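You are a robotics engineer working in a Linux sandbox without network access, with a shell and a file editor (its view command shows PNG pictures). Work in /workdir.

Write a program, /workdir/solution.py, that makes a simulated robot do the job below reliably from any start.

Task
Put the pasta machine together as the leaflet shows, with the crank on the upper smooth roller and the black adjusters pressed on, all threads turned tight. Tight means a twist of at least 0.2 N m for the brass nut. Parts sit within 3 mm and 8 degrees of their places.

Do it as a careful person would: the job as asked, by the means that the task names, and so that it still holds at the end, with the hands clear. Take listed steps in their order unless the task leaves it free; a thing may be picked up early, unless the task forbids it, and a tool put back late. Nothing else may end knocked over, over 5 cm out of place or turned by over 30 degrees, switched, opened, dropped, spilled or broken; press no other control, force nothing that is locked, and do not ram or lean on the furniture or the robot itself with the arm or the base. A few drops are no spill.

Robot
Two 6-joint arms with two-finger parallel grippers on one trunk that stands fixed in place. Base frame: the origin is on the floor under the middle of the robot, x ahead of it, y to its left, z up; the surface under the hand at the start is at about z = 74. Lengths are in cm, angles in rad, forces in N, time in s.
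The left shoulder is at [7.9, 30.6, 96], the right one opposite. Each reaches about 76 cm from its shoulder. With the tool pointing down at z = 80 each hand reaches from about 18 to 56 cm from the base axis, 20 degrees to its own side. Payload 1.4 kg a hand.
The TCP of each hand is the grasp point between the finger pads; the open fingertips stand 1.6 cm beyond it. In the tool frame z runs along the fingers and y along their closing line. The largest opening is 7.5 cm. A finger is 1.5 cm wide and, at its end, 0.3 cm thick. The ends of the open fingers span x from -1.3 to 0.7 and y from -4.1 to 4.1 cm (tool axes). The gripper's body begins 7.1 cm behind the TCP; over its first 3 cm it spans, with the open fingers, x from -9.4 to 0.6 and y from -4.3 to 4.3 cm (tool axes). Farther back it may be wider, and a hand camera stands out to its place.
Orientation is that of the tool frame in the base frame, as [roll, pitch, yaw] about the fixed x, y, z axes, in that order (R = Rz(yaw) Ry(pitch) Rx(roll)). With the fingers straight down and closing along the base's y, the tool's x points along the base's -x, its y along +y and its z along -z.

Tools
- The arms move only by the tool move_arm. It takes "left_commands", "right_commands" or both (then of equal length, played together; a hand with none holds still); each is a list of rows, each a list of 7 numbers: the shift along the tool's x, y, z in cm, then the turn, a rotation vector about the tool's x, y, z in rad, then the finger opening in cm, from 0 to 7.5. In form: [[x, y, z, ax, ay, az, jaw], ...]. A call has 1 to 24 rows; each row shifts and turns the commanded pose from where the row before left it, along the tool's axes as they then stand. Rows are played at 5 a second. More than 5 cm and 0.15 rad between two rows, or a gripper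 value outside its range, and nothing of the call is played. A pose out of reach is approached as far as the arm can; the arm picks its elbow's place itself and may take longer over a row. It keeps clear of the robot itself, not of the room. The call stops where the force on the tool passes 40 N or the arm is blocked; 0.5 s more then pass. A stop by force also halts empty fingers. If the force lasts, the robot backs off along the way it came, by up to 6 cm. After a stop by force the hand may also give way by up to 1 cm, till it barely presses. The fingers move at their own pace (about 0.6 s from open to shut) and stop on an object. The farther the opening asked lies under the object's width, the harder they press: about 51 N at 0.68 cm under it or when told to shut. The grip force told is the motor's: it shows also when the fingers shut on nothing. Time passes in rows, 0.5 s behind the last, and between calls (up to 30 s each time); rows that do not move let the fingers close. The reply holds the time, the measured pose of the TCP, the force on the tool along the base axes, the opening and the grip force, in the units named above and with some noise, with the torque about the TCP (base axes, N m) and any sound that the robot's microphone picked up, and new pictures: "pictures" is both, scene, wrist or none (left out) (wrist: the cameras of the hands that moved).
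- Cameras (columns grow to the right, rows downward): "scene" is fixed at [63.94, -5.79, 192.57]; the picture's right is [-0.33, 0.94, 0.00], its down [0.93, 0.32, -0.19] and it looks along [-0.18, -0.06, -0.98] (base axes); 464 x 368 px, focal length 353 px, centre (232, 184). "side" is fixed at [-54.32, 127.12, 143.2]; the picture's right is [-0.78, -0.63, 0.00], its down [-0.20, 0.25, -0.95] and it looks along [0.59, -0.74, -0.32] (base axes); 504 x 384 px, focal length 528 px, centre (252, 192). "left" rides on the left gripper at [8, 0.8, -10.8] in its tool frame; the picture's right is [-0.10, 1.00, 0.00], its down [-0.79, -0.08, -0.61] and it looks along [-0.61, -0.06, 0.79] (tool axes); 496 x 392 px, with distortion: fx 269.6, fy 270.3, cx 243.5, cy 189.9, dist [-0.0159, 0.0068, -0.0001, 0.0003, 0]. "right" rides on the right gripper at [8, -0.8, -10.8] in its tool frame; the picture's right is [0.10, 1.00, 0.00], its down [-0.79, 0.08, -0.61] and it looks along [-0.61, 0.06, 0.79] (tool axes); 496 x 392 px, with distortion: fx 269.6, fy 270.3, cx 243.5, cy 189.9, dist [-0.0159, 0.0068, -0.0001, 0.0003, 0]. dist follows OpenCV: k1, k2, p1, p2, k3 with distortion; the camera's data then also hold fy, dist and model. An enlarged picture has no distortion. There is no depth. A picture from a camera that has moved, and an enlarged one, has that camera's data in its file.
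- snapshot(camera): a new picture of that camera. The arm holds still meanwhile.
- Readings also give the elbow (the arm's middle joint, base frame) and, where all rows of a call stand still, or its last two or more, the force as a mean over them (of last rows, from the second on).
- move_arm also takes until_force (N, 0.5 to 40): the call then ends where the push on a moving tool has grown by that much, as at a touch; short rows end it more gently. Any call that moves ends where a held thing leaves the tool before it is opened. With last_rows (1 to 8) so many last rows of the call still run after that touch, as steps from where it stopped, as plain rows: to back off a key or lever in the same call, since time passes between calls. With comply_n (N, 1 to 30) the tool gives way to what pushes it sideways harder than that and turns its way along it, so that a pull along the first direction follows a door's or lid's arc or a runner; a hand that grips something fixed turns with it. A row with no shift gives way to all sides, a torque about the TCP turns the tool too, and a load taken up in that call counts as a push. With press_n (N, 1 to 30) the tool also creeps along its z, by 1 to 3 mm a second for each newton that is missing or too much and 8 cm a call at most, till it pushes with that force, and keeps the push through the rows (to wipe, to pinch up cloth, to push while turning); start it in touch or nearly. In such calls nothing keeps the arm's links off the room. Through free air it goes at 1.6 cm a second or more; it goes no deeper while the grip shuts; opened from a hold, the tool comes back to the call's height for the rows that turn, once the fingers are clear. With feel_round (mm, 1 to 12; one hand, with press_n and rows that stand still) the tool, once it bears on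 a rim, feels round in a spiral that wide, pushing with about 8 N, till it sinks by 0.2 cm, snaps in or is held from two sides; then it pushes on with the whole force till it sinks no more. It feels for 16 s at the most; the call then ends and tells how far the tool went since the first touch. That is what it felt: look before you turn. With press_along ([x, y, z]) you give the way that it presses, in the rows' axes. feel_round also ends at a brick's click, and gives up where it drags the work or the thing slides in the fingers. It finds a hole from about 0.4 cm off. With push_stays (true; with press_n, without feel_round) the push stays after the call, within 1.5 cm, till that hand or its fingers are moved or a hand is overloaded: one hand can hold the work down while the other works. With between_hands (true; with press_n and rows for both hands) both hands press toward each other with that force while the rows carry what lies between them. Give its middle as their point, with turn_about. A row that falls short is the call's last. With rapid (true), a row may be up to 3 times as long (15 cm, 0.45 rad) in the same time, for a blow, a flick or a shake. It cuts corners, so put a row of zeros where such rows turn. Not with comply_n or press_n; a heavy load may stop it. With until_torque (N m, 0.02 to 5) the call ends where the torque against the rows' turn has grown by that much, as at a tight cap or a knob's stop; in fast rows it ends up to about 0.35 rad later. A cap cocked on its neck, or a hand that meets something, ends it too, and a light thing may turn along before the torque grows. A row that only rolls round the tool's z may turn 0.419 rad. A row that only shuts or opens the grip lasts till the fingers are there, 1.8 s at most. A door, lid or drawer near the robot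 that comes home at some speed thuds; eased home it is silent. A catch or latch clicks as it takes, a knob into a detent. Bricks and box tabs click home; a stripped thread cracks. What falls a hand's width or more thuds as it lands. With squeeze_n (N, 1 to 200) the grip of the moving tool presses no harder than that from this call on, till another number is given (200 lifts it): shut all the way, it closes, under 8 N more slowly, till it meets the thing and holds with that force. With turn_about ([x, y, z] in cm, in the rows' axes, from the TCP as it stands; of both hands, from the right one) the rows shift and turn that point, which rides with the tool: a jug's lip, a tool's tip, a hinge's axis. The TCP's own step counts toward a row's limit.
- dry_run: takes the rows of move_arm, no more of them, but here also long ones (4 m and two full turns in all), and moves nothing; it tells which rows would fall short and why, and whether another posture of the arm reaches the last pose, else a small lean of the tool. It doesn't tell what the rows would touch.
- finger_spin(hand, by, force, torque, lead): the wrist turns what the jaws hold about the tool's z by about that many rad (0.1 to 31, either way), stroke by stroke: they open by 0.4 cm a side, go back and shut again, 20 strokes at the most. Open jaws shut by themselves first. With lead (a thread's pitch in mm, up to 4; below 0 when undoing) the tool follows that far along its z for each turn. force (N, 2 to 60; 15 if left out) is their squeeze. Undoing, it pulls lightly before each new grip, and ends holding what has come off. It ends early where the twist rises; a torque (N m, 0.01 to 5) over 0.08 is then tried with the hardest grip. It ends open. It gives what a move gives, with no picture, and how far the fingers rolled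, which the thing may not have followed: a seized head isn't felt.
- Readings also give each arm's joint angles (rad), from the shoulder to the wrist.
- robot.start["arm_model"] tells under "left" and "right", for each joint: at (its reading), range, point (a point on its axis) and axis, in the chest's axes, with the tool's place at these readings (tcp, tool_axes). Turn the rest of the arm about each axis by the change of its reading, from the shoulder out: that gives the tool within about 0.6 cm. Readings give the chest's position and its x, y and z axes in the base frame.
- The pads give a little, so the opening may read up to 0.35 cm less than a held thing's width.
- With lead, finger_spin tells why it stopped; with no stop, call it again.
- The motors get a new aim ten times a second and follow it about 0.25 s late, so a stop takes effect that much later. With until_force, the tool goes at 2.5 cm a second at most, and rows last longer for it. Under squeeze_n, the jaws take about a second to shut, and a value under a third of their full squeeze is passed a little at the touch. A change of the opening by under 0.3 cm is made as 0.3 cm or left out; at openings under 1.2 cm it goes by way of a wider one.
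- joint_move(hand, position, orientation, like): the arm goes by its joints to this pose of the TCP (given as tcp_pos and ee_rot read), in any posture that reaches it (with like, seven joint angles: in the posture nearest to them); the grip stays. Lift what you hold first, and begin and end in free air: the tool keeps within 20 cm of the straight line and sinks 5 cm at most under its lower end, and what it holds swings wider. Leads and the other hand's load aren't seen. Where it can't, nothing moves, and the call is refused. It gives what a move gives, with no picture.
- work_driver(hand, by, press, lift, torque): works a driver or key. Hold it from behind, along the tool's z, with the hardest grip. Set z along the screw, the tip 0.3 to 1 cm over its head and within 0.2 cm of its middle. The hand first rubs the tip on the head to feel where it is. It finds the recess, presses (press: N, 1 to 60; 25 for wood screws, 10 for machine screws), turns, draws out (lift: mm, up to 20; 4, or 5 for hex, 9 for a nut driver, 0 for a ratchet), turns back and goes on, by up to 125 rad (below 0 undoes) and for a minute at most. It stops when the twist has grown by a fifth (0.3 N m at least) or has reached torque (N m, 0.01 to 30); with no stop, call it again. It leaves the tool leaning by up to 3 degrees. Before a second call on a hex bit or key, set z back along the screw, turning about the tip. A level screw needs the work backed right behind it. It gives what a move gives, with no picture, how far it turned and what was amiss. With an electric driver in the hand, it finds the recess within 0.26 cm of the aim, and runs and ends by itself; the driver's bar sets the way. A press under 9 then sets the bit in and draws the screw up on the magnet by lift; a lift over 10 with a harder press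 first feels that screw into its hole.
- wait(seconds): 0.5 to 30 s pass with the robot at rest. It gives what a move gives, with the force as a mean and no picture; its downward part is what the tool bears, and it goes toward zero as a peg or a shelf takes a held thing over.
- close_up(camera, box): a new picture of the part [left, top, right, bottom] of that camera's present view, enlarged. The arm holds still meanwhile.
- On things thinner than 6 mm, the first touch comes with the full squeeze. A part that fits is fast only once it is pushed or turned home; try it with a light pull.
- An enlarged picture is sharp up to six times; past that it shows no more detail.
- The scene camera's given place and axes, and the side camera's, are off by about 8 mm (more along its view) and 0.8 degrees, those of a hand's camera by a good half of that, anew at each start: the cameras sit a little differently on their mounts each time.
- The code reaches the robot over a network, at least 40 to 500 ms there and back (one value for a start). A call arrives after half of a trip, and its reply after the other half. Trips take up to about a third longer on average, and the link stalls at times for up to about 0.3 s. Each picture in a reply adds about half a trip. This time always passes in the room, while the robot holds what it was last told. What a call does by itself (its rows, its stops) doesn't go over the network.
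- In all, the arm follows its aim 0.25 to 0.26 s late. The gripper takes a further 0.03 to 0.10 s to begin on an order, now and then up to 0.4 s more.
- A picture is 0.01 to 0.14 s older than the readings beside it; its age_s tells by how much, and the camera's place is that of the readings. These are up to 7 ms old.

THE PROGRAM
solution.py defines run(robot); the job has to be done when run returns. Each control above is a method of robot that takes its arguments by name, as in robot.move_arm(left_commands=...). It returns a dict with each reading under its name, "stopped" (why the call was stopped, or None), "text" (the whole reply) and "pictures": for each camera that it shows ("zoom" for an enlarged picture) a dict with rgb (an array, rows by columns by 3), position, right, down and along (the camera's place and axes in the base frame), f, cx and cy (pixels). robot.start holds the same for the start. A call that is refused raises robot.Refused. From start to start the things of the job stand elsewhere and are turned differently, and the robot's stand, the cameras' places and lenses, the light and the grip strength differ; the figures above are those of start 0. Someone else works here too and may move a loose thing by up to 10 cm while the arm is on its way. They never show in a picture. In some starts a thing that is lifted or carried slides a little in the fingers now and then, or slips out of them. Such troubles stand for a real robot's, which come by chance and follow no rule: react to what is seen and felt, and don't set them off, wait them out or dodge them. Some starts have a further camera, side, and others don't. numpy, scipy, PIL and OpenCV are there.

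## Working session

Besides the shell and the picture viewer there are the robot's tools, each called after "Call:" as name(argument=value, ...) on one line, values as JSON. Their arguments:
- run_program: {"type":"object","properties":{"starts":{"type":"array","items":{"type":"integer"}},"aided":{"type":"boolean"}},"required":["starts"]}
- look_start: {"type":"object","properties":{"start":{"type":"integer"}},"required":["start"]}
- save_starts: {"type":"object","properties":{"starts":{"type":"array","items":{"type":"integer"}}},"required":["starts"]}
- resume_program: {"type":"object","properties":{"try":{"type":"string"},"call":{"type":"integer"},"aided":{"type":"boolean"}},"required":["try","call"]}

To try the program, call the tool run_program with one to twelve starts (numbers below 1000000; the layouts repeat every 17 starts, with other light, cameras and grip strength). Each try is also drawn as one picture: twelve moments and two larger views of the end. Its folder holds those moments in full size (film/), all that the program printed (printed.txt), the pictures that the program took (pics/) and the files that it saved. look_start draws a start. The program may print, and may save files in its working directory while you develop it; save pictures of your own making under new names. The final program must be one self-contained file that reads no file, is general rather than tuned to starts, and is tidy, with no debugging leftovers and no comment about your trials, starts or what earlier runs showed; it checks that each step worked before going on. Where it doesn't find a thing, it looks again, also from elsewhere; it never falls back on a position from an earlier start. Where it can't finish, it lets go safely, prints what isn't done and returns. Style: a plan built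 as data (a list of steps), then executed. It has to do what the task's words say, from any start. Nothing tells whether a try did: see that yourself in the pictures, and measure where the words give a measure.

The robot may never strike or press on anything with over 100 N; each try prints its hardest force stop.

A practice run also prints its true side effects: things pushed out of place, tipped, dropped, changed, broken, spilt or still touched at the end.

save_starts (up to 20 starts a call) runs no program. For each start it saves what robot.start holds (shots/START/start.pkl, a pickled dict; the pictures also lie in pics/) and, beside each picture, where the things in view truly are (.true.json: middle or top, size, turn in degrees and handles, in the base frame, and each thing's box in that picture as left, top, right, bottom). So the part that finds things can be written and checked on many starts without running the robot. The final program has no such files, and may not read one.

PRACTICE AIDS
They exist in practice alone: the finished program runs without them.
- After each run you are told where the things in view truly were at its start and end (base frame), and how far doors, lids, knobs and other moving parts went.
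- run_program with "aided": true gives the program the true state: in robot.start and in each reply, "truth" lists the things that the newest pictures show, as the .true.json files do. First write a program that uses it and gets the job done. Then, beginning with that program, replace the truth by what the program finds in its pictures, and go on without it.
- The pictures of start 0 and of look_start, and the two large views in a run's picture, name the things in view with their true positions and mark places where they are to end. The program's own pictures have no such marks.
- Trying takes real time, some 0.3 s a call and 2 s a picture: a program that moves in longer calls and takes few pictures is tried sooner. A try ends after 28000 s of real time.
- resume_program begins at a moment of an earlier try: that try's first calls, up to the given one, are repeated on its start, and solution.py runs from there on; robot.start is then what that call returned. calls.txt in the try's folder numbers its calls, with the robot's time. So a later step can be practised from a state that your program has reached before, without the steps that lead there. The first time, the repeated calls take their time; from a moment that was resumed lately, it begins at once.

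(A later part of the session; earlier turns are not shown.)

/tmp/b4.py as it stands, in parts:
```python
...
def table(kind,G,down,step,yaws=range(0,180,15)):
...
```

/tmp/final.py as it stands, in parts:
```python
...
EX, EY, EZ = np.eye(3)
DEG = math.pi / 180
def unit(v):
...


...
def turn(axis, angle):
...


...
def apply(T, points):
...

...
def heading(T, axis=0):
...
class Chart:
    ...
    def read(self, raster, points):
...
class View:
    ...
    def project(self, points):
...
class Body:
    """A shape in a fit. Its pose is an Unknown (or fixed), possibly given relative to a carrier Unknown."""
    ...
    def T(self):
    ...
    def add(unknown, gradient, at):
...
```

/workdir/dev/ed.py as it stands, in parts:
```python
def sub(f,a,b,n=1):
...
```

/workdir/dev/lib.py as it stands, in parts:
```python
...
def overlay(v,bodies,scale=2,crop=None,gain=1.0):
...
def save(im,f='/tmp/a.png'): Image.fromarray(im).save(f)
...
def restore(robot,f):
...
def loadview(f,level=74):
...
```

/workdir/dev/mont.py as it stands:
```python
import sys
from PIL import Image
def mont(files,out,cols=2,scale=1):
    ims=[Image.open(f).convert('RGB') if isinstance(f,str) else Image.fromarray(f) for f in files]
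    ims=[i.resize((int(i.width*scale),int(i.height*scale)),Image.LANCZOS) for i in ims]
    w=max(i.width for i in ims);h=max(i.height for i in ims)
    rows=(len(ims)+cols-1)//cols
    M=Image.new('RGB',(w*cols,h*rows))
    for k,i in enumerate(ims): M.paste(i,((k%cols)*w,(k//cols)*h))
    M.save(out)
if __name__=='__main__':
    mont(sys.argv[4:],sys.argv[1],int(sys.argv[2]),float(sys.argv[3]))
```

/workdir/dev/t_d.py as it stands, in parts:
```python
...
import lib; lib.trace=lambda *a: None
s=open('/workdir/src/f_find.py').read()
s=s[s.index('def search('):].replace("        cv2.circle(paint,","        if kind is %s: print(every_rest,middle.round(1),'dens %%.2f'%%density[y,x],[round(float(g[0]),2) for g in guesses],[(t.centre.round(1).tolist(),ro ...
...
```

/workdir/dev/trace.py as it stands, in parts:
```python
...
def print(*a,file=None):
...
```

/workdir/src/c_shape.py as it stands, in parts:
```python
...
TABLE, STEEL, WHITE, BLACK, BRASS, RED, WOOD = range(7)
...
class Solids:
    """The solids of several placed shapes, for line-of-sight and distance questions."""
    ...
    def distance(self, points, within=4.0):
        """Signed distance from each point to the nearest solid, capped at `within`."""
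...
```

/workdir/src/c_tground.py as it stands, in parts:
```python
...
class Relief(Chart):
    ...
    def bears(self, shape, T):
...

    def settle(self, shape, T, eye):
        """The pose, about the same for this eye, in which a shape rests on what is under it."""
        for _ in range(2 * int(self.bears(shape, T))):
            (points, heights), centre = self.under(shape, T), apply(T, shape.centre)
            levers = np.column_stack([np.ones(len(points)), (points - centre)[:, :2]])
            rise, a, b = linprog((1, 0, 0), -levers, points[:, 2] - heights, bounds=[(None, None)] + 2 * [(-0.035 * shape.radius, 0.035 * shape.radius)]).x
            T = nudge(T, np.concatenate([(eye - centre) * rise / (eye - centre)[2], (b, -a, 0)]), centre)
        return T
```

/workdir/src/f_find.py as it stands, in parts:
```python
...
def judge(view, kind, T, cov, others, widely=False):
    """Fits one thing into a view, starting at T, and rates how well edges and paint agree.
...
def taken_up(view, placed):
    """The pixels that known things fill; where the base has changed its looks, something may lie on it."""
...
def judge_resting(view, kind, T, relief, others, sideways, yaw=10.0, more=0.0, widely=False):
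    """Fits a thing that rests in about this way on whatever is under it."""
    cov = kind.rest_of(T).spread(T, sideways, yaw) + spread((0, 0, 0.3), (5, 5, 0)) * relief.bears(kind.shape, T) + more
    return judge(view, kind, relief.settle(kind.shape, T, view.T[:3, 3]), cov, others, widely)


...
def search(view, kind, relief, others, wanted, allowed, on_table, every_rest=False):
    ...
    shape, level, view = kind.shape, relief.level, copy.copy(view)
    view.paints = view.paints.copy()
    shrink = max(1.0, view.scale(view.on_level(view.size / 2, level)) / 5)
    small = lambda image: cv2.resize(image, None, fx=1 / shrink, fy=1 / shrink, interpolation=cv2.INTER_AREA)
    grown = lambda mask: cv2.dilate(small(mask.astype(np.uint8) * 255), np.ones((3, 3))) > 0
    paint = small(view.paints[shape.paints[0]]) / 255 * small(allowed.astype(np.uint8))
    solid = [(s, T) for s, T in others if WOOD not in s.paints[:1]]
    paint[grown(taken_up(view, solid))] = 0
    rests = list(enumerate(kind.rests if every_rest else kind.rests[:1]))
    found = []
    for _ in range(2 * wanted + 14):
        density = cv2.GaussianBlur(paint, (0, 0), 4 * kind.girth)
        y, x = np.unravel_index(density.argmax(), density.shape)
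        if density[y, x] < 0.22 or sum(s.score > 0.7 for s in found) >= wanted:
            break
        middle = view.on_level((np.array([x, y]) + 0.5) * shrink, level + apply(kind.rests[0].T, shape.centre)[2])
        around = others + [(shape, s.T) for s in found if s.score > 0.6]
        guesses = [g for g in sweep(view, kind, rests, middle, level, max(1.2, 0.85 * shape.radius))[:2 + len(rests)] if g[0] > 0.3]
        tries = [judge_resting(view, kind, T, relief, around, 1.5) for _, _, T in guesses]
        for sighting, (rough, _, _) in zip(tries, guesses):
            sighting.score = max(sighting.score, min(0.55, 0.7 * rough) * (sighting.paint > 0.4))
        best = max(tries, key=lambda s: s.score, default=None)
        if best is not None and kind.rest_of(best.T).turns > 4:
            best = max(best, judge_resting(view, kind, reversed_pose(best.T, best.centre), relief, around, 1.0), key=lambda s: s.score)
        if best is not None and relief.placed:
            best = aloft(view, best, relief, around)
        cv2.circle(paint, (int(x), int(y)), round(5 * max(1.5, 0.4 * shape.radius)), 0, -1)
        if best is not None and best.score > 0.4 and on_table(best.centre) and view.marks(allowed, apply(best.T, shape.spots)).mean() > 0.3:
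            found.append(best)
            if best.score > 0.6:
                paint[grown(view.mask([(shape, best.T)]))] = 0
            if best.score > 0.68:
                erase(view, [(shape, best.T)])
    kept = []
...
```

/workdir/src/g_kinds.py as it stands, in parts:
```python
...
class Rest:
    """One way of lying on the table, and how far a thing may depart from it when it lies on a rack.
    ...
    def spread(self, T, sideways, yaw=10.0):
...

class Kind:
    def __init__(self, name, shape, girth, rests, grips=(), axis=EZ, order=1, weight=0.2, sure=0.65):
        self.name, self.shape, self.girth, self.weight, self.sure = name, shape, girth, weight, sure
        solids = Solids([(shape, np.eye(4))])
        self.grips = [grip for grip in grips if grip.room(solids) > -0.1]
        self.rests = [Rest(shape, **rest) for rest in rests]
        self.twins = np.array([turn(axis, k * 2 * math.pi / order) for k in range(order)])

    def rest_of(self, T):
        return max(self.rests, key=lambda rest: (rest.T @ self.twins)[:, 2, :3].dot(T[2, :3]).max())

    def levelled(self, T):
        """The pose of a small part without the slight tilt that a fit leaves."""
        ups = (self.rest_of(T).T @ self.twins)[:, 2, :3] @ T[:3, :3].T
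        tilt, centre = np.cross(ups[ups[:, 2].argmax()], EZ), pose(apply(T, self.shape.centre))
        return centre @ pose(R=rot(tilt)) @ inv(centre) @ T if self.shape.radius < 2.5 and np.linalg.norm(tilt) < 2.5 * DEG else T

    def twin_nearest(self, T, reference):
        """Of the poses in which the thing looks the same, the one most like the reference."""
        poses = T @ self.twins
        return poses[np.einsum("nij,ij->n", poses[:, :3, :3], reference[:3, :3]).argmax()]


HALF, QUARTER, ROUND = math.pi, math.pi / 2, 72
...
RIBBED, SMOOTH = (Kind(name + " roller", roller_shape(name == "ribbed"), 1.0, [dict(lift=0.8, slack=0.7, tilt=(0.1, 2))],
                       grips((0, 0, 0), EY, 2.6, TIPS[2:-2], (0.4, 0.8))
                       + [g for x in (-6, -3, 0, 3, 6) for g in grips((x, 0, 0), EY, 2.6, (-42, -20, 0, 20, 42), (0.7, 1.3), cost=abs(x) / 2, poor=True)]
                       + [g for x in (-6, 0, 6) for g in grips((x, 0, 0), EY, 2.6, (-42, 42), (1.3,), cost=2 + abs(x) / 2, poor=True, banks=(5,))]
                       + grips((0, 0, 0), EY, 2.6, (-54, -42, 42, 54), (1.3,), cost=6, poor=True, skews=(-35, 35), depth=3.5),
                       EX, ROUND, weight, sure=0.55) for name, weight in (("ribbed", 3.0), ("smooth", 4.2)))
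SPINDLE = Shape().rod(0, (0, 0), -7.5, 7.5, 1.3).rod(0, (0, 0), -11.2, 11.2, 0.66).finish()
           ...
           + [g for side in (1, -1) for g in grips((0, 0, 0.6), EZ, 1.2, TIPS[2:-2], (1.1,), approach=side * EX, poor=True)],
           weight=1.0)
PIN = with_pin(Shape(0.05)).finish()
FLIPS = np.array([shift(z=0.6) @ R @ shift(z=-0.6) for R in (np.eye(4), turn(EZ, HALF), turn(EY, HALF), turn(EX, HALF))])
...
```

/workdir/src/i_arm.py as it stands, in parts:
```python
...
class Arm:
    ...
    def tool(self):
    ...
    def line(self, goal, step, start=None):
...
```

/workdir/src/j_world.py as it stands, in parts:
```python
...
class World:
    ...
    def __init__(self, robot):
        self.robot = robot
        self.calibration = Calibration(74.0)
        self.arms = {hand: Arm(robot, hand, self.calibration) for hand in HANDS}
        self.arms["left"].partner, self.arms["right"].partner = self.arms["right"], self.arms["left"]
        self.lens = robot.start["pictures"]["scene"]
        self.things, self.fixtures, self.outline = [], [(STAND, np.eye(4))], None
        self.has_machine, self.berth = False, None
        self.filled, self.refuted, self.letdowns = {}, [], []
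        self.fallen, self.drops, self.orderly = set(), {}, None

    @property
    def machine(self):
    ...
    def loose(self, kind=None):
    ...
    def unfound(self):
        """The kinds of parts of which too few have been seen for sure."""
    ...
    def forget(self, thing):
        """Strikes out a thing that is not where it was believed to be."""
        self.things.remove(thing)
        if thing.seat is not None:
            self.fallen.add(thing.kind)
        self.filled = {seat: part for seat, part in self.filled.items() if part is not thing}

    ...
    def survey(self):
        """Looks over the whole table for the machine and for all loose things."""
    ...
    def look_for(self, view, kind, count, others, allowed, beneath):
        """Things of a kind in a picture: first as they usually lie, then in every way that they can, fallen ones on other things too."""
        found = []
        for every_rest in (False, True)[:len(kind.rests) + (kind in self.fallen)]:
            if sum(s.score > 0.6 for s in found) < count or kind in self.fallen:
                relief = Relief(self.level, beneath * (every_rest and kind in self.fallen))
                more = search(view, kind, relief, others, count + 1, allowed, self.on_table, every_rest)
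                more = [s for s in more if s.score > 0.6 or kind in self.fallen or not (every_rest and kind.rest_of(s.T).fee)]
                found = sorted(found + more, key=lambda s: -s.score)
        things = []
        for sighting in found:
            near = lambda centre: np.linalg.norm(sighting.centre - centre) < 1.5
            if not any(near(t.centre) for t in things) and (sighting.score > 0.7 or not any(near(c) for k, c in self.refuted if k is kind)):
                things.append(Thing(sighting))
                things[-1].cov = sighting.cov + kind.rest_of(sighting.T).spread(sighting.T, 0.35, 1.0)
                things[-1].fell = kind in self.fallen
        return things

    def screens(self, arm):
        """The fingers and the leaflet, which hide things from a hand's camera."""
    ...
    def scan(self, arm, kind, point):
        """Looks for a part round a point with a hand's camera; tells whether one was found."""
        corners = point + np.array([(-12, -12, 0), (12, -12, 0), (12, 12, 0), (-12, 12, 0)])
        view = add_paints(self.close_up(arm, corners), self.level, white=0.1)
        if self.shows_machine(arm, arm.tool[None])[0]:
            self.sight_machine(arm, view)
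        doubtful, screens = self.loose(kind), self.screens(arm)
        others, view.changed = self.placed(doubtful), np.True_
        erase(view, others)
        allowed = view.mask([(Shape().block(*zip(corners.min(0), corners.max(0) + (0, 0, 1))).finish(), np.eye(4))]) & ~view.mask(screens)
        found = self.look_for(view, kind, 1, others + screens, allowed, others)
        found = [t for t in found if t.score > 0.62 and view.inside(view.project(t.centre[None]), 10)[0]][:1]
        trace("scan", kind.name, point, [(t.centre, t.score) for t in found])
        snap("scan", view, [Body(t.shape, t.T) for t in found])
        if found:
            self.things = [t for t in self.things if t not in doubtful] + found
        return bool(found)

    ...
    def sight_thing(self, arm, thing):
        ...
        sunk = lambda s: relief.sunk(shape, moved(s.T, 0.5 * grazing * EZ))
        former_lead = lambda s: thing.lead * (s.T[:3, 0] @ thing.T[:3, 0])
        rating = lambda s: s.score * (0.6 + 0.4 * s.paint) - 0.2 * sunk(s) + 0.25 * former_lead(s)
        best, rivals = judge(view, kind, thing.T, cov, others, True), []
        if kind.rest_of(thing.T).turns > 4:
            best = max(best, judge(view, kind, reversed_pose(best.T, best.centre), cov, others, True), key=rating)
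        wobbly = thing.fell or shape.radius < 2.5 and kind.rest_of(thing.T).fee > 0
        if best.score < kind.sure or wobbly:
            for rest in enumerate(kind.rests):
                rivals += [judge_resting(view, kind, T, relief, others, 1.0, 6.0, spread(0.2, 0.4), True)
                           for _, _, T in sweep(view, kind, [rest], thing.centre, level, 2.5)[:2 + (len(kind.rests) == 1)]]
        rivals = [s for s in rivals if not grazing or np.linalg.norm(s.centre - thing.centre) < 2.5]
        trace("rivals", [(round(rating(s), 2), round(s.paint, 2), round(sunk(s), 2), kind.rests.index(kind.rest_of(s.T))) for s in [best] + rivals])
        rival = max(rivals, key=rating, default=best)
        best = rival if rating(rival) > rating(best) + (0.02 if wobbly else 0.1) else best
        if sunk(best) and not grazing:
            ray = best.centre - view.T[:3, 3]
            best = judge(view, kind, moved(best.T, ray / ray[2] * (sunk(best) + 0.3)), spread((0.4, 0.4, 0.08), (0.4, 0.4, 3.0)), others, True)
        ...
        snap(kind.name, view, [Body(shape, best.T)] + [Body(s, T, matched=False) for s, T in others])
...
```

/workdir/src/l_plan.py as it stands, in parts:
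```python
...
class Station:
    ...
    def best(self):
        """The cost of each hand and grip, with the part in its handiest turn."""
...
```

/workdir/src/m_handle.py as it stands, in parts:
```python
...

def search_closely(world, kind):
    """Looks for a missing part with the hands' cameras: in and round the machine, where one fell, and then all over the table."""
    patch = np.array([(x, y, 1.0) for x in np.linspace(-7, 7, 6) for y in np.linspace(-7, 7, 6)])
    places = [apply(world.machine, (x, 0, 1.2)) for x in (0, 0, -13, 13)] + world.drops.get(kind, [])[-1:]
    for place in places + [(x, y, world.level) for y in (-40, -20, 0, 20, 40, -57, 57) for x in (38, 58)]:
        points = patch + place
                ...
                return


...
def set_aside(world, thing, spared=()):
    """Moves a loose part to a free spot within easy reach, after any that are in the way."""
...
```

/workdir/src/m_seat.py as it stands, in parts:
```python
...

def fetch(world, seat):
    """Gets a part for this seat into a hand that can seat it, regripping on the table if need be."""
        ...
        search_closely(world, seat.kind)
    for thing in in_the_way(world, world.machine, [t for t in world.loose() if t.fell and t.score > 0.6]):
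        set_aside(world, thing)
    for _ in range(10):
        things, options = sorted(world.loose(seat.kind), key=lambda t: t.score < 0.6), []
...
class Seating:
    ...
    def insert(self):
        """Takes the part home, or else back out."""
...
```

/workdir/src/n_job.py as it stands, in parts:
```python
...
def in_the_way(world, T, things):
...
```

```bash
cd /workdir/dev; python3 - <<'E'
from ed import sub
sub('g_kinds.py','''class Kind:
    def __init__(self, name, shape, girth, rests, grips=(), axis=EZ, order=1, weight=0.2, sure=0.65):
''','''class Kind:
    """A sort of thing. A long one that has fallen can also lean on something, tipped about the given line."""

    def __init__(self, name, shape, girth, rests, grips=(), axis=EZ, order=1, weight=0.2, sure=0.65, tips_about=None):
''')
sub('g_kinds.py','''        self.twins = np.array([turn(axis, k * 2 * math.pi / order) for k in range(order)])

    def rest_of(self, T):
        return max(self.rests, key''','''        self.leans = [Rest(shape, turn(tips_about, a * DEG), lift=0.4, slack=0.8, tilt=1 + 6 * tips_about[:2], fee=12.0)
                      for a in (-58, -44, -30, 30, 44, 58) if tips_about is not None]
        self.twins = np.array([turn(axis, k * 2 * math.pi / order) for k in range(order)])

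    def rest_of(self, T):
        return max(self.rests + self.leans, key''')
sub('g_kinds.py','''EX, ROUND, weight, sure=0.55) for''','''EX, ROUND, weight, 0.55, EY) for''')
sub('g_kinds.py','''           weight=1.0)
PIN''','''           weight=1.0, tips_about=EX)
PIN''')
sub('c_tground.py','''    def settle(self''','''    def props(self, shape, T):
        """Whether something stands against the upper half of a leaning shape."""
        points = apply(T, shape.skin)
        return abs(Solids(self.placed).distance(points[points[:, 2] > points[:, 2].mean() - 1]).min()) < 1.2

    def settle(self''')
sub('f_find.py','''    """Fits a thing that rests in about this way on whatever is under it."""
    cov = kind.rest_of(T).spread(T, sideways, yaw) + spread((0, 0, 0.3), (5, 5, 0)) * relief.bears(kind.shape, T) + more
    return judge(view, kind, relief.settle(kind.shape, T, view.T[:3, 3]), cov, others, widely)
''','''    """Fits a thing that rests in about this way on whatever is under it, or that leans on something."""
    rest = kind.rest_of(T)
    cov = rest.spread(T, sideways, yaw) + spread((0, 0, 0.3), (5, 5, 0)) * relief.bears(kind.shape, T) + more
    sighting = judge(view, kind, T if rest in kind.leans else relief.settle(kind.shape, T, view.T[:3, 3]), cov, others, widely)
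    if rest in kind.leans and not relief.props(kind.shape, sighting.T):
        sighting.score /= 2
    return sighting
''')
sub('f_find.py','''    rests = list(enumerate(kind.rests if every_rest else kind.rests[:1]))''','''    rests = list(enumerate(kind.rests + kind.leans * bool(relief.placed) if every_rest else kind.rests[:1]))''')
sub('f_find.py','''        if best is not None and relief.placed:
''','''        if best is not None and relief.placed and kind.rest_of(best.T) not in kind.leans:
''')
sub('j_world.py','''            near = lambda centre: np.linalg.norm(sighting.centre - centre) < 1.5
''','''            near = lambda centre: np.linalg.norm(np.cross(sighting.centre - centre, unit(centre - view.T[:3, 3]))) < 1.5
''')
sub('j_world.py','''            for rest in enumerate(kind.rests):
''','''            for rest in enumerate(kind.rests + kind.leans * thing.fell):
''')
sub('j_world.py','''kind.rests.index(kind.rest_of(s.T))''','''(kind.rests + kind.leans).index(kind.rest_of(s.T))''')
E
cat > t_lean.py <<'E'
from lib import *
cv2.setNumThreads(1)
run,state,view=sys.argv[1:4]; kinds=[eval(k) for k in sys.argv[4:]]
w=restore(None,f'/workdir/runs/{run}/state_{state}.pkl'); v=loadview(f'/workdir/runs/{run}/view_{view}.pkl',w.level); w.overview=lambda: v
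for k in kinds:
    w.fallen.add(k)
def trace(*a):
    if a[0]=='survey' and any(k.name==a[1] for k in kinds): print(*a)
t0=time.time(); w.survey(); print(time.time()-t0)
B=[Body(t.shape,t.T) for k in kinds for t in w.loose(k)]
for k in kinds:
    for t in w.loose(k): print(t.centre, t.T[2,:3], t.score, t.fell, apply(t.T,t.shape.corners)[:,2].min())
im=overlay(v,B,1); c=v.project(w.machine[:3,3]).astype(int); save(im[max(0,c[1]-250):c[1]+200,max(0,c[0]-330):c[0]+330])
E
python3 t_lean.py 064_start120 262 292 RIBBED
```

```text
sight None support 0.84 seen 559 strain 0.4 [ 0.013 -0.122  0.014] [0.04  0.012 0.008]
survey gear guard [([65.0, 33.8, 79.4], -100, np.float64(0.78))]
survey side frame []
survey ribbed roller [([45.2, 44.7, 77.6], -102, np.float64(0.86)), ([32.8, 47.8, 76.2], -102, 0.45)]
survey smooth roller [([39.2, 46.5, 76.0], -102, np.float64(0.93))]
survey top bar [([65.1, -6.3, 75.7], -80, np.float64(0.91)), ([34.0, -13.0, 75.8], -109, np.float64(0.84))]
survey crank [([42.8, -37.3, 75.0], -150, np.float64(0.81))]
survey slide block [([42.9, -27.0, 75.0], 31, np.float64(0.86)), ([30.3, 14.4, 75.0], 76, np.float64(0.82)), ([39.2, 30.0, 75.0], 148, np.float64(0.77)), ([45.3, 30.0, 75.0], 29, np.float64(0.67))]
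survey brass nut [([61.4, -28.3, 75.0], 0, np.float64(0.92)), ([34.5, -26.9, 75.0], 0, np.float64(0.84))]
survey adjuster [([51.4, -37.1, 75.2], 88, np.float64(0.76)), ([49.8, -29.6, 75.2], 3, np.float64(0.66))]
survey roller rack [([42.3, 46.3, 75.5], 78, np.float64(0.8))]
survey frame rack [([54.3, -17.5, 74.8], 4, np.float64(0.77))]
survey bar rack [([36.5, -15.8, 74.6], 77, np.float64(0.92))]
8.61735987663269
[45.185 44.664 77.59 ] [0.014 0.322 0.946] 0.8608594048171285 False 76.16867212652512
[32.827 47.835 76.21 ] [-0.003  0.     1.   ] 0.45 False 74.93917024396129
```

```bash
cd /workdir/dev; cat > /tmp/dbg.py <<'E'
import sys; sys.path.insert(0,'/workdir/dev')
import lib
from lib import *
cv2.setNumThreads(1)
run,state,view='064_start120',262,292
w=restore(None,f'/workdir/runs/{run}/state_{state}.pkl'); v=loadview(f'/workdir/runs/{run}/view_{view}.pkl',w.level); w.overview=lambda: v
w.fallen.add(RIBBED)
lib.trace=lambda *a:None
osw=lib.sweep; ojr=lib.judge_resting
def sw(view,kind,rests,middle,level,reach):
    r=osw(view,kind,rests,middle,level,reach)
    if kind is RIBBED: print('sweep',middle,[(round(s,2),n,round(heading(T)/DEG),T[:3,3].round(1).tolist()) for s,n,T in r[:9]])
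    return r
def jr(view,kind,T,relief,*a,**k):
    s=ojr(view,kind,T,relief,*a,**k)
    if kind is RIBBED: print('   try',T[:3,3],'->',s.centre,round(heading(s.T)/DEG),s.T[2,0].round(2),'score %.2f paint %.2f'%(s.score,s.paint),relief.props(kind.shape,s.T) if relief.placed else '')
    return s
lib.sweep=sw; lib.judge_resting=jr
w.survey()
c=v.project(w.machine[:3,3]).astype(int); cr=lambda im: im[max(0,c[1]-200):c[1]+100,max(0,c[0]-250):c[0]+150]
v2=loadview(f'/workdir/runs/{run}/view_{view}.pkl',w.level)
save(cv2.resize(np.hstack([cr(v2.rgb),cr(np.dstack([v2.paints[BRASS],v2.paints[STEEL],v2.paints[BLACK]]))]),None,fx=1.5,fy=1.5))
E
python3 /tmp/dbg.py
```

```text
sweep [46.796 51.097 76.125] [(np.float64(0.75), 0, -102, [45.9, 45.8, 76.1])]
   try [45.894 45.767 76.125] -> [45.522 45.105 76.15 ] -102 -0.01 score 0.86 paint 0.91 
   try [45.407 44.557 76.153] -> [45.486 45.147 76.274] 78 0.0 score 0.40 paint 0.51 
sweep [ 34.453 -26.81   76.125] [(np.float64(0.3), 0, 84, [25.6, -28.0, 76.1]), (np.float64(0.26), 0, 6, [23.5, -20.4, 76.1]), (np.float64(0.24), 0, -102, [25.1, -20.5, 76.1])]
   try [ 25.615 -27.956  76.125] -> [ 25.671 -26.942  76.094] 87 -0.0 score 0.35 paint 0.52 
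   try [ 25.7   -26.383  76.095] -> [ 25.692 -26.981  76.107] -92 0.0 score 0.20 paint 0.35 
sweep [ 61.12  -28.239  76.125] [(np.float64(0.14), 0, 90, [50.1, -20.0, 76.1]), (np.float64(0.14), 0, 6, [58.1, -28.5, 76.1]), (np.float64(0.13), 0, -162, [51.2, -24.0, 76.1]), (np.float64(0.12), 0, -72, [52.9, -37.7, 76.1]), (np.float64(0.12), 0, 36, [58.4, -31.1, 76.1]), (np.float64(0.11), 0, 66, [54.9, -27.5, 76.1])]
sweep [52.675 51.317 76.125] [(np.float64(0.24), 0, -78, [43.0, 47.8, 76.1]), (np.float64(0.22), 0, -12, [49.5, 52.6, 76.1])]
sweep [46.796 51.097 76.125] [(np.float64(0.75), 0, -102, [45.9, 45.8, 76.1]), (np.float64(0.61), 6, -84, [43.8, 44.0, 84.2]), (np.float64(0.6), 2, -108, [45.4, 48.5, 82.4]), (np.float64(0.58), 5, -90, [44.3, 43.8, 82.6]), (np.float64(0.58), 3, -108, [45.2, 47.5, 80.6]), (np.float64(0.58), 4, -96, [44.9, 43.7, 80.5])]
   try [45.894 45.767 76.125] -> [45.185 44.664 77.59 ] -102 0.01 score 0.86 paint 0.93 True
   try [43.808 44.028 84.23 ] -> [43.85  43.587 83.747] -85 -0.86 score 0.28 paint 0.68 False
   try [45.35  48.506 82.362] -> [44.955 48.119 82.719] -109 0.69 score 0.25 paint 0.66 False
   try [44.293 43.826 82.622] -> [44.119 43.548 82.215] -92 -0.71 score 0.36 paint 0.86 False
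   try [45.223 47.513 80.591] -> [45.046 47.025 80.859] -108 0.48 score 0.25 paint 0.65 False
   try [44.913 43.713 80.527] -> [44.429 43.419 80.277] -96 -0.49 score 0.37 paint 0.95 False
   try [45.066 44.116 77.583] -> [45.165 44.873 77.812] 77 -0.06 score 0.41 paint 0.54 True
sweep [ 34.453 -26.81   76.125] [(np.float64(0.32), 4, 78, [25.1, -27.1, 80.5]), (np.float64(0.3), 5, 72, [25.0, -27.4, 82.6]), (np.float64(0.3), 0, 84, [25.6, -28.0, 76.1]), (np.float64(0.28), 3, 96, [24.7, -29.3, 80.6]), (np.float64(0.27), 2, 6, [22.8, -17.2, 82.4]), (np.float64(0.27), 5, -78, [25.2, -21.2, 82.6]), (np.float64(0.27), 6, -66, [24.7, -18.9, 84.2]), (np.float64(0.27), 1, 108, [24.9, -19.4, 83.7]), (np.float64(0.26), 1, -108, [24.5, -21.8, 83.7])]
   try [ 25.128 -27.074  80.527] -> [ 25.217 -26.579  80.216] 80 -0.55 score 0.15 paint 0.52 False
   try [ 24.975 -27.354  82.622] -> [ 25.128 -26.993  82.246] 73 -0.68 score 0.11 paint 0.38 False
   try [ 25.615 -27.956  76.125] -> [ 25.671 -26.942  76.094] 87 -0.0 score 0.35 paint 0.52 False
   try [ 25.7   -26.383  76.095] -> [ 25.692 -26.981  76.107] -92 0.0 score 0.20 paint 0.35 False
sweep [ 61.12  -28.239  76.125] [(np.float64(0.22), 1, 156, [58.6, -26.8, 83.7]), (np.float64(0.2), 6, -24, [58.2, -26.6, 84.2]), (np.float64(0.18), 4, 0, [54.3, -27.7, 80.5]), (np.float64(0.17), 6, -48, [58.4, -27.3, 84.2]), (np.float64(0.17), 1, 132, [58.6, -27.6, 83.7])]
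sweep [52.675 51.317 76.125] [(np.float64(0.28), 1, -150, [49.0, 49.3, 83.7]), (np.float64(0.26), 6, 30, [49.3, 49.2, 84.2]), (np.float64(0.26), 4, -6, [46.7, 51.6, 80.5]), (np.float64(0.25), 4, -66, [42.1, 45.6, 80.5]), (np.float64(0.25), 3, -90, [41.8, 48.5, 80.6]), (np.float64(0.25), 5, -60, [41.5, 45.7, 82.6]), (np.float64(0.24), 0, -78, [43.0, 47.8, 76.1]), (np.float64(0.23), 5, 0, [44.6, 51.3, 82.6]), (np.float64(0.22), 1, -84, [42.1, 51.3, 83.7])]
```

View /tmp/a.png

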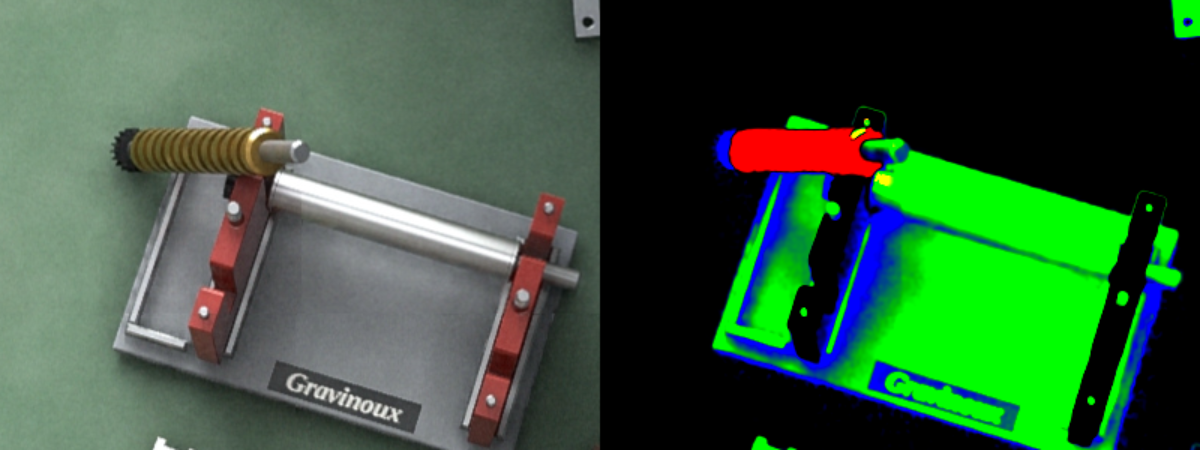

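```bash
cd /workdir/dev; cat > /tmp/dbg.py <<'E'
import sys; sys.path.insert(0,'/workdir/dev')
import lib
from lib import *
cv2.setNumThreads(1)
run,state,view='064_start120',262,292
w=restore(None,f'/workdir/runs/{run}/state_{state}.pkl'); v=loadview(f'/workdir/runs/{run}/view_{view}.pkl',w.level); w.overview=lambda: v
w.fallen.add(RIBBED)
lib.trace=lambda *a:None
os_=lib.search
def se(view,kind,relief,others,wanted,allowed,*a):
    if kind is RIBBED:
        solid=[(s, T) for s, T in others if WOOD not in s.paints[:1]]
        im=np.dstack([view.paints[BRASS],allowed*120,taken_up(view,solid)*200]).astype(np.uint8)
        save(cv2.resize(im,None,fx=.5,fy=.5))
    return os_(view,kind,relief,others,wanted,allowed,*a)
lib.search=se
w.survey()
for a in w.arms.values(): print(a.tool[:3,3])
E
python3 /tmp/dbg.py
```

```text
[44.13   4.612 84.027]
[ 23.255 -33.376  99.902]
```

View /tmp/a.png

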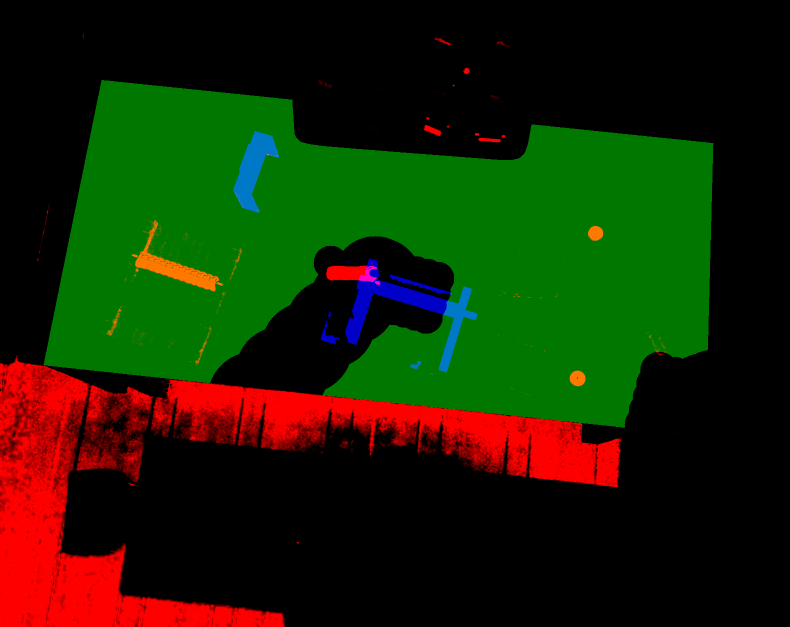

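```bash
cd /workdir/dev; python3 - <<'E'
s=open('t_lean.py').read()
s=s.replace("for k in kinds:\n    w.fallen","w.arm_mask=lambda v,p: np.zeros(v.size[::-1],bool)\nfor a in w.arms.values(): a.solids=lambda: []\nfor k in kinds:\n    w.fallen")
open('t_lean.py','w').write(s)
E
python3 t_lean.py 064_start120 262 292 RIBBED
```

```text
sight None support 0.78 seen 1166 strain 0.4 [0.037 0.01  0.048] [-0.001  0.026  0.004]
survey gear guard [([65.0, 33.8, 79.4], -100, np.float64(0.78))]
survey side frame []
survey ribbed roller [([45.5, 45.1, 76.1], -102, np.float64(0.86)), ([46.7, 14.0, 84.1], -110, np.float64(0.72))]
survey smooth roller [([39.2, 46.5, 76.0], -102, np.float64(0.94))]
survey top bar [([65.1, -6.3, 75.7], -80, np.float64(0.91)), ([33.9, -13.0, 75.8], -109, np.float64(0.83))]
survey crank [([42.8, -37.3, 75.0], -150, np.float64(0.81))]
survey slide block [([42.9, -27.0, 75.0], 31, np.float64(0.86)), ([30.3, 14.4, 75.0], 76, np.float64(0.82)), ([39.2, 30.0, 75.0], 148, np.float64(0.77)), ([45.3, 30.0, 75.0], 30, np.float64(0.66))]
survey brass nut [([61.4, -28.3, 75.0], 0, np.float64(0.93)), ([34.5, -26.9, 75.0], 0, np.float64(0.84))]
survey adjuster [([51.4, -37.1, 75.2], 87, np.float64(0.74)), ([49.8, -29.7, 75.2], 2, np.float64(0.66))]
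survey roller rack [([42.3, 46.3, 75.5], 78, np.float64(0.79))]
survey frame rack [([54.3, -17.5, 74.8], 4, np.float64(0.77))]
survey bar rack [([36.5, -15.8, 74.6], 77, np.float64(0.92))]
10.744508266448975
[45.525 45.108 76.146] [-0.005  0.     1.   ] 0.8597232053645435 False 74.85874612031606
[46.744 14.018 84.132] [0.851 0.01  0.525] 0.7232091327655241 True 74.39630904848316
```

View /tmp/a.png

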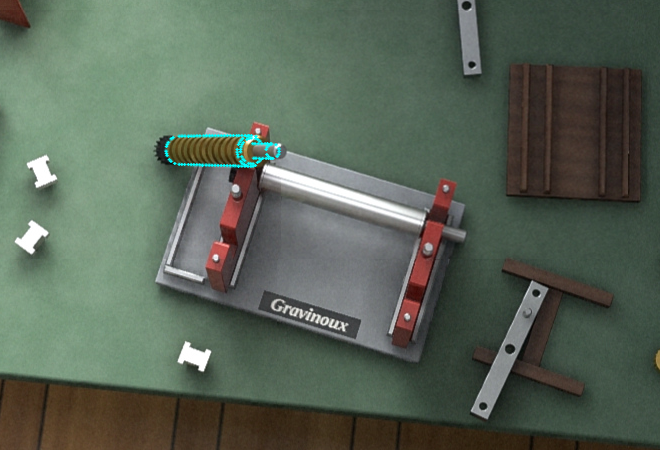

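```bash
cd /workdir/dev; python3 - <<'E'
from ed import sub
sub('j_world.py','''        self.fallen, self.drops, self.orderly = set(), {}, None
''','''        self.fallen, self.unsought, self.drops, self.orderly = set(), set(), {}, None
''')
sub('j_world.py','''        self.things.remove(thing)
        if thing.seat is not None:''','''        self.things.remove(thing)
        self.unsought.add(thing.kind)
        if thing.seat is not None:''')
sub('j_world.py','''        doubtful, screens = self.loose(kind), self.screens(arm)
''','''        doubtful, screens = [t for t in self.loose(kind) if t.score <= 0.6], self.screens(arm)
''')
sub('m_handle.py','''def search_closely(world, kind):
    """Looks for a missing part with the hands' cameras: in and round the machine, where one fell, and then all over the table."""''','''def search_closely(world, kind, everywhere=True):
    """Looks for a missing part with the hands' cameras: in and round the machine, where one fell, and then all over the table."""''')
sub('m_handle.py','''for y in (-40, -20, 0, 20, 40, -57, 57) for x in (38, 58)]:''','''for y in (-40, -20, 0, 20, 40, -57, 57) for x in (38, 58) if everywhere]:''')
sub('m_seat.py','''    for thing in in_the_way(world, world.machine, [t for t in world.loose() if t.fell and t.score > 0.6]):
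        set_aside(world, thing)
''','''    clear_machine(world)
''')
sub('m_seat.py','''def fetch(world, seat):''','''def clear_machine(world):
    """Takes fallen parts off the machine; one that has not been seen since it fell is first looked for there."""
    for kind in world.unfound():
        if kind in world.fallen & world.unsought:
            search_closely(world, kind, everywhere=False)
    world.unsought.clear()
    for thing in in_the_way(world, world.machine, [t for t in world.loose() if t.fell and t.score > 0.6]):
        set_aside(world, thing)


def fetch(world, seat):''')
E
grep -n "POOR" ../src/*.py | cut -c1-170; sed -n 1,232p ../src/k_motion.py
```

```text
../src/k_motion.py:55:        trace("POOR: GOAL", slack[1] + 0.25, arm.kin.margin(goal)[0])
../src/m_handle.py:87:        trace("POOR: pick miss", arm.miss(tool))
../src/m_handle.py:104:        trace("POOR: TURNED OVER")
# ---------------------------------------------------------------- moving about without touching anything

def clearance(world, arm, tools, opening, solids, carried=None):
    """For each tool pose the least distance from arm, hand and carried points to table, things and the other arm."""
    tools = np.reshape(tools, (-1, 4, 4))
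    centres, radii = arm.balls(tools, opening)
    own = np.inf
    if carried is not None:
        points = carried @ tools[:, :3, :3].transpose(0, 2, 1) + tools[:, None, :3, 3]
        own = np.linalg.norm(points[:, :, None] - centres[:, None, radii == LINK_RADIUS][:, :, :5], axis=3).min((1, 2)) - LINK_RADIUS - 1
        centres, radii = np.concatenate([centres, points], 1), np.concatenate([radii, np.full(len(carried), 0.3)])
    right, left = world.sides
    room = np.minimum.reduce([centres[..., 2] - world.level, centres[..., 1] - right, left - centres[..., 1]]) - radii
    small = radii < 2
    for chosen, within in ((small, 4.5), (~small, 8.0)):
        points = centres[:, chosen].reshape(-1, 3)
        distance = solids.distance(points, within).reshape(len(tools), -1) - radii[chosen]
        room[:, chosen] = np.minimum(room[:, chosen], distance)
    return np.minimum(room.min(1), own)


def arm_room(arm, tools):
    other = arm.partner
    mine, radii = arm.balls(tools, arm.width)
    theirs, sizes = other.balls(other.tool, other.width)
    a, b = radii > 1.1, sizes > 1.1
    apart = np.linalg.norm(mine[:, a, None] - theirs[0, b], axis=3) - radii[a, None] - sizes[b]
    return apart.min((1, 2))


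def joint_path(arm, corners, pace=1.0):
    """Joint angles row by row along straight pieces, gentle at both ends."""
    dense = np.vstack([np.linspace(a, b, 12, endpoint=False) for a, b in zip(corners, corners[1:])] + [corners[-1]])
    poses = [arm.kin.forward(q) for q in dense]
    rows = np.cumsum([0] + [max(d / 3.6, a / 0.125, 1e-9) for d, a in map(gap, poses, poses[1:])]) / pace
    ease = np.array([0.25, 0.85])
    marks = np.concatenate([ease, np.linspace(0.85, rows[-1] - 0.85, math.ceil(rows[-1] - 1.7) + 1)[1:-1], rows[-1] - ease[::-1], rows[-1:]]) \
        if rows[-1] > 2.2 else rows[-1] * np.array([0.15, 0.5, 0.85, 1])
    return np.stack([np.interp(marks, rows, column) for column in dense.T], 1)


def route(world, arm, goal, opening, inland=None, slant=0.0, growth=0.08):
    """Corners in joint space of a way to the goal that keeps clear of everything, or None.

    With inland, a held part stays that far inside the table's edge, or as far as it is at the ends of the way.
    With slant, it leaves the edge behind by so much for each centimetre that it rises.
    growth is the room that each centimetre out of a tight place has to gain."""
    start, end = arm.q, arm.kin.solve(goal)[0][0]
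    solids = world.obstacles()
    carried = apply(arm.grasp, arm.held.shape.outline) if arm.held else None
    room = lambda tools: np.minimum(clearance(world, arm, tools, opening, solids, carried), arm_room(arm, tools) - 2)
    ends = np.array([arm.tool, goal])
    slack = room(ends) - 0.25
    if slack[1] < -0.5 or arm.kin.margin(goal)[0] < 0:
        trace("POOR: GOAL", slack[1] + 0.25, arm.kin.margin(goal)[0])
    if slack[1] < -1.25 or arm.kin.margin(goal)[0] < -0.15:
        return None
    depth = lambda tools: world.inland((tools @ arm.grasp @ pose(arm.held.shape.centre))[:, :3, 3]).min()
    inland = inland and min(inland, depth(ends) - 1.5)

    def drawn_off(q, back, height):
        T = arm.kin.forward(q) @ shift(z=-back)
        rise = height * EZ + (slant and world.inward(T[:3, 3]) * np.clip(14 - depth(T[None]), 0, slant * height))
        straight, margin, _ = arm.kin.solve(np.array([moved(T, rise), T]))
        if margin[0] > 0.03 or margin[1] < 0:
            return np.clip(straight[0], *arm.kin.limits.T)
        return straight[1] - np.eye(6)[1] * height / max(30.0, np.linalg.norm(T[:2, 3] - arm.kin.root[:2]))

    def is_clear(a, b, gain=growth):
        """Whether a straight piece has room, which has to grow by gain with the distance from the way's ends."""
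        length = np.abs(b - a) @ (50, 50, 40, 25, 20, 10)
        fine = np.array([d / length for d in (0.35, 0.7, 1.1, 1.6, 2.8, 4.5) if d < length / 2])
        shares = np.concatenate([np.linspace(0, 1, min(2 + int(length / 2), 45)), fine, 1 - fine])
        tools = np.array([arm.kin.forward(a + s * (b - a)) for s in shares])
        away = np.linalg.norm(tools[:, None, :3, 3] - ends[:, :3, 3], axis=2)
        return (inland is None or depth(tools) > inland) and (room(tools) >= np.minimum(2.0, (slack + gain * away).min(1))).all()

    def ways_out(q):
        """Lists of corners that lead from an end of the way into open air, each with its length."""
        ways = []
        for back in (0, 3, 7):
            way = [q, drawn_off(q, back, 0)][:1 + bool(back)]
            if len(way) == 1 or is_clear(*way):
                ways.append((1.5 * back, way))
                for height in (4, 8, 13, 19, 26):
                    way = way + [drawn_off(q, back, height)]
                    if not is_clear(*way[-2:]):
                        break
                    ways.append((1.5 * back + height, way))
        return ways

    if is_clear(start, end, 0.4):
        return [start, end]
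    pairs = sorted(itertools.product(ways_out(start), ways_out(end)), key=lambda pair: pair[0][0] + pair[1][0])
    for gain, ((_, out), (_, back)) in itertools.product((0.4, 0.08), pairs[:25] + pairs[25::5]):
        if is_clear(out[-1], back[-1], gain):
            return out + back[::-1]
    middle = arm.kin.solve(tool_pose(arm.kin.root + ((36, 0, 6) if inland else (26, 0, 8)), 0, 0.3))[0][0]
    halves = []
    for q in (start, end):
        via = np.concatenate([q[:1], middle[1:]])
        halves.append(next((way + [via] for _, way in sorted(ways_out(q), key=lambda item: item[0]) if is_clear(way[-1], via)), None))
    return halves[0] + halves[1][::-1] if all(halves) and is_clear(halves[0][-1], halves[1][-1]) else None


def find_way(world, arm, goal, opening):
    """The most careful route that there is to a pose, or None."""
    manners = [dict(inland=9.0, slant=0.6), dict(inland=9.0)] * bool(arm.held) + [{}, dict(growth=0.0)]
    return next(filter(None, (route(world, arm, goal, opening, **manner) for manner in manners)), None)


def travel(world, arm, goal, opening=None, rest=1):
    """Takes the hand to a pose through free air; the other arm makes way if it has to."""
    opening = arm.jaw if opening is None else opening
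    wide = arm.width if arm.held else max(opening, arm.width)
    steady(world, arm)
    corners = find_way(world, arm, goal, wide) if arm_room(arm, goal)[0] > 4 or is_parked(arm.partner) else None
    if corners is None and not is_parked(arm.partner):
        park(world, arm.partner)
        corners = find_way(world, arm, goal, wide)
    if corners is None:
        world.letdowns.append((arm, goal))
    arm.jaw = float(min(opening, WIDEST))
    go_along(world, arm, corners, rest)


class NoWay(Trouble):
    """No route keeps clear of everything."""


def go_along(world, arm, corners, rest=1):
    if corners is None:
        raise NoWay(f"the {arm.hand} arm finds no free way")
    arrived = arm.follow(joint_path(arm, corners), rest=rest)
    check_hold(world, arm)
    if not arrived:
        raise Trouble(f"the {arm.hand} arm was stopped on its way")
    steady(world, arm)


def steady(world, arm):
    """Gives an arm whose commanded pose is in doubt a known one, if it has room for that."""
    carried = apply(arm.grasp, arm.held.shape.outline) if arm.held else None
    if (arm.adrift or arm.calls > 16) and clearance(world, arm, arm.tool, arm.width, world.obstacles(), carried)[0] > 1.2:
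        arm.anchor()
        check_hold(world, arm)


def parking_poses(arm):
    """Poses with the hand drawn in high beside its shoulder."""
    outward = -arm.kin.side
    places = ((0.2, 18), (0.7, 18), (-0.5, 18), (-1.0, 16), (-1.45, 15))
    return [tool_pose(arm.kin.root + (radius * math.cos(a), outward * radius * math.sin(a), 4), outward * a, 0.1) for a, radius in places]


def is_parked(arm):
    return gap(arm.tool, parking_poses(arm)[0])[0] < 3


def park(world, arm):
    if not is_parked(arm):
        steady(world, arm)
        go_along(world, arm, find_way(world, arm, parking_poses(arm)[0], arm.width))


def clear_the_view(world, unseen):
    """Parks both arms where they hide least from the scene camera, above all of what is unseen; gives what they hide."""
    view = world.expected_view()
    weight = (world.work_area(view) & ~world.work_area(view, 22)) * (1 + 20 * unseen)
    for arm in world.arms.values():
        poses = parking_poses(arm)
        hidden = [(world.arm_mask(view, [(arm, T)]) * weight).sum() + 30 * k for k, T in enumerate(poses)]
        travel(world, arm, poses[np.argmin(hidden + 1e9 * (arm_room(arm, np.array(poses)) < 8))])
    return world.arm_mask(view, [(arm, arm.tool) for arm in world.arms.values()])


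def viewing_poses(world, arm, target, count, near=20, far=36):
    """Random tool poses, well clear of everything, from which the hand's camera sees the target."""
    random = np.random.default_rng(int(arm.reply["time"]))
    sight, tools = arm.mount[:3, :3] @ unit((0, -0.3, 1)), []
    towards = math.atan2(*(target - arm.kin.root)[1::-1])
    for _ in range(count):
        R = tool_pose((0, 0, 0), towards + random.uniform(-1.7, 1.7), random.uniform(-0.7, 0.9), random.uniform(-0.7, 0.7))[:3, :3]
        if (R @ sight)[2] < -0.5:
            tools.append(pose(target - random.uniform(near, far) * R @ sight - R @ arm.mount[:3, 3], R))
    tools = np.array(tools)
    q, margin, _ = arm.kin.solve(tools)
    tools = tools[(margin > 0.15) & (np.abs(q[:, 4] - QUARTER) < 1.0) & (tools[:, 2, 3] > world.level + 14)]
    return tools[np.minimum(clearance(world, arm, tools, arm.width, world.obstacles()), arm_room(arm, tools) - 3) > 2.9] if len(tools) else tools


def look_at_machine(world, arm):
    """Places the machine by a picture of a hand's camera, or else of the scene's."""
    border = 1.0 + 3 * world.calibration.doubt(arm) if arm else 8.0
    return world.sight_machine(arm, world.close_up(arm, apply(world.machine, BASE.shape.corners), border))


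def confirm_machine(world, arm):
    if not look_at_machine(world, arm):
        raise Trouble("the machine is not where it was")


def look_from_elsewhere(world, arm, points, but=()):
    """Takes the hand to a nearby pose from which its camera has a free view of some points from another side."""
    target, solids = points.mean(0), world.obstacles(but)
    tools = next((found for far in (26, 45) if len(found := viewing_poses(world, arm, target, 400, 16, far))), None)
    if tools is None:
        raise Trouble(f"the {arm.hand} hand finds no place to look from")
    eyes = (tools @ arm.mount)[:, :3, 3]
    sides = np.array([unit(eye - target) @ unit(arm.camera[:3, 3] - target) for eye in eyes])
    hidden = np.array([solids.hidden(eye, points) for eye in eyes])
    costs = np.abs(arm.kin.solve(tools)[0] - arm.q).max(1) + 3 * (sides > 0.9) - (eyes[:, 2] - target[2]) / 20 + 6 * hidden.mean(1)
    travel(world, arm, tools[costs.argmin()], rest=2)


def calibrate(world, arm, looks):
    """Looks at the machine from the poses that tell most about the arm's errors."""
    calibration = world.calibration
    park(world, arm.partner)
    tools = list(viewing_poses(world, arm, apply(world.machine, (-1.8, 0, 3)), 500))
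    good = 0
    for _ in range(2 * looks):
        def worth(T):
            q = arm.kin.solve(T)[0][0]
            rows = calibration.hand_rows(arm.hand, arm.kin, q, arm.kin.holding_torque(q), T @ arm.mount)
            return np.linalg.slogdet(calibration.expect(rows) + spread(0.05, 0.1))[1] - 0.5 * np.abs(q - arm.q).max()
        if good == looks or not tools:
            break
        travel(world, arm, tools.pop(int(np.argmax([worth(T) for T in tools]))), rest=2)
        good += look_at_machine(world, arm)
    if good < looks - 1:
        raise Trouble(f"the {arm.hand} hand's camera does not make out the machine")
```

```bash
cd /workdir; cat dev/drops.py; sed -n 270,278p runs/064_start120/calls.txt | cut -c1-200
```

```text
ODDS = {'side frame': 0.0, 'smooth roller': 0.25, 'ribbed roller': 0.25, 'slide block': 0.3, 'top bar': 0.4, 'brass nut': 0.4, 'gear guard': 0.6, 'adjuster': 0.5, 'crank': 0.7}
_rng = np.random.default_rng()
_left = {}
_go_along = go_along
def go_along(world, arm, corners, rest=1):
    name = arm.held.kind.name if arm.held else None
    if name and corners is not None and _FINAL[0] and _left.setdefault(_FINAL[0], int(_rng.random() < ODDS[name])) > 0:
        _left[_FINAL[0]] -= 1
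        path = joint_path(arm, corners); k = int(_rng.integers(2, len(path) + 1))
        rows = arm.rows(arm.aims(path[:k + 1])[0]) + arm.still(1)
        rows = [r[:6] + [arm.width + 1.0 if i >= len(rows) - 3 else r[6]] for i, r in enumerate(rows)]
        trace('DROP', name, k, len(path))
        arm.play(rows + [[0] * 6 + [arm.width + 1.0]] * 2); arm.play(arm.still(5)); arm.robot.wait(seconds=1.0)
        check_hold(world, arm)
        trace('NOT DROPPED')
        corners = route(world, arm, arm.kin.forward(corners[-1]), arm.width)
    _go_along(world, arm, corners, rest)
_FINAL = [False]
_approach = Seating.approach
def _app(self):
    _FINAL[0] = self.seat.name
    try: _approach(self)
    finally: _FINAL[0] = False
Seating.approach = _app
MOST_SETBACKS = 6
270 524.0 s move_arm
271 524.2 s close_up
272 529.3 s move_arm
273 531.0 s wait
274 532.2 s wait
275 533.1 s joint_move
276 538.7 s move_arm
277 539.8 s move_arm
278 540.7 s joint_move
```

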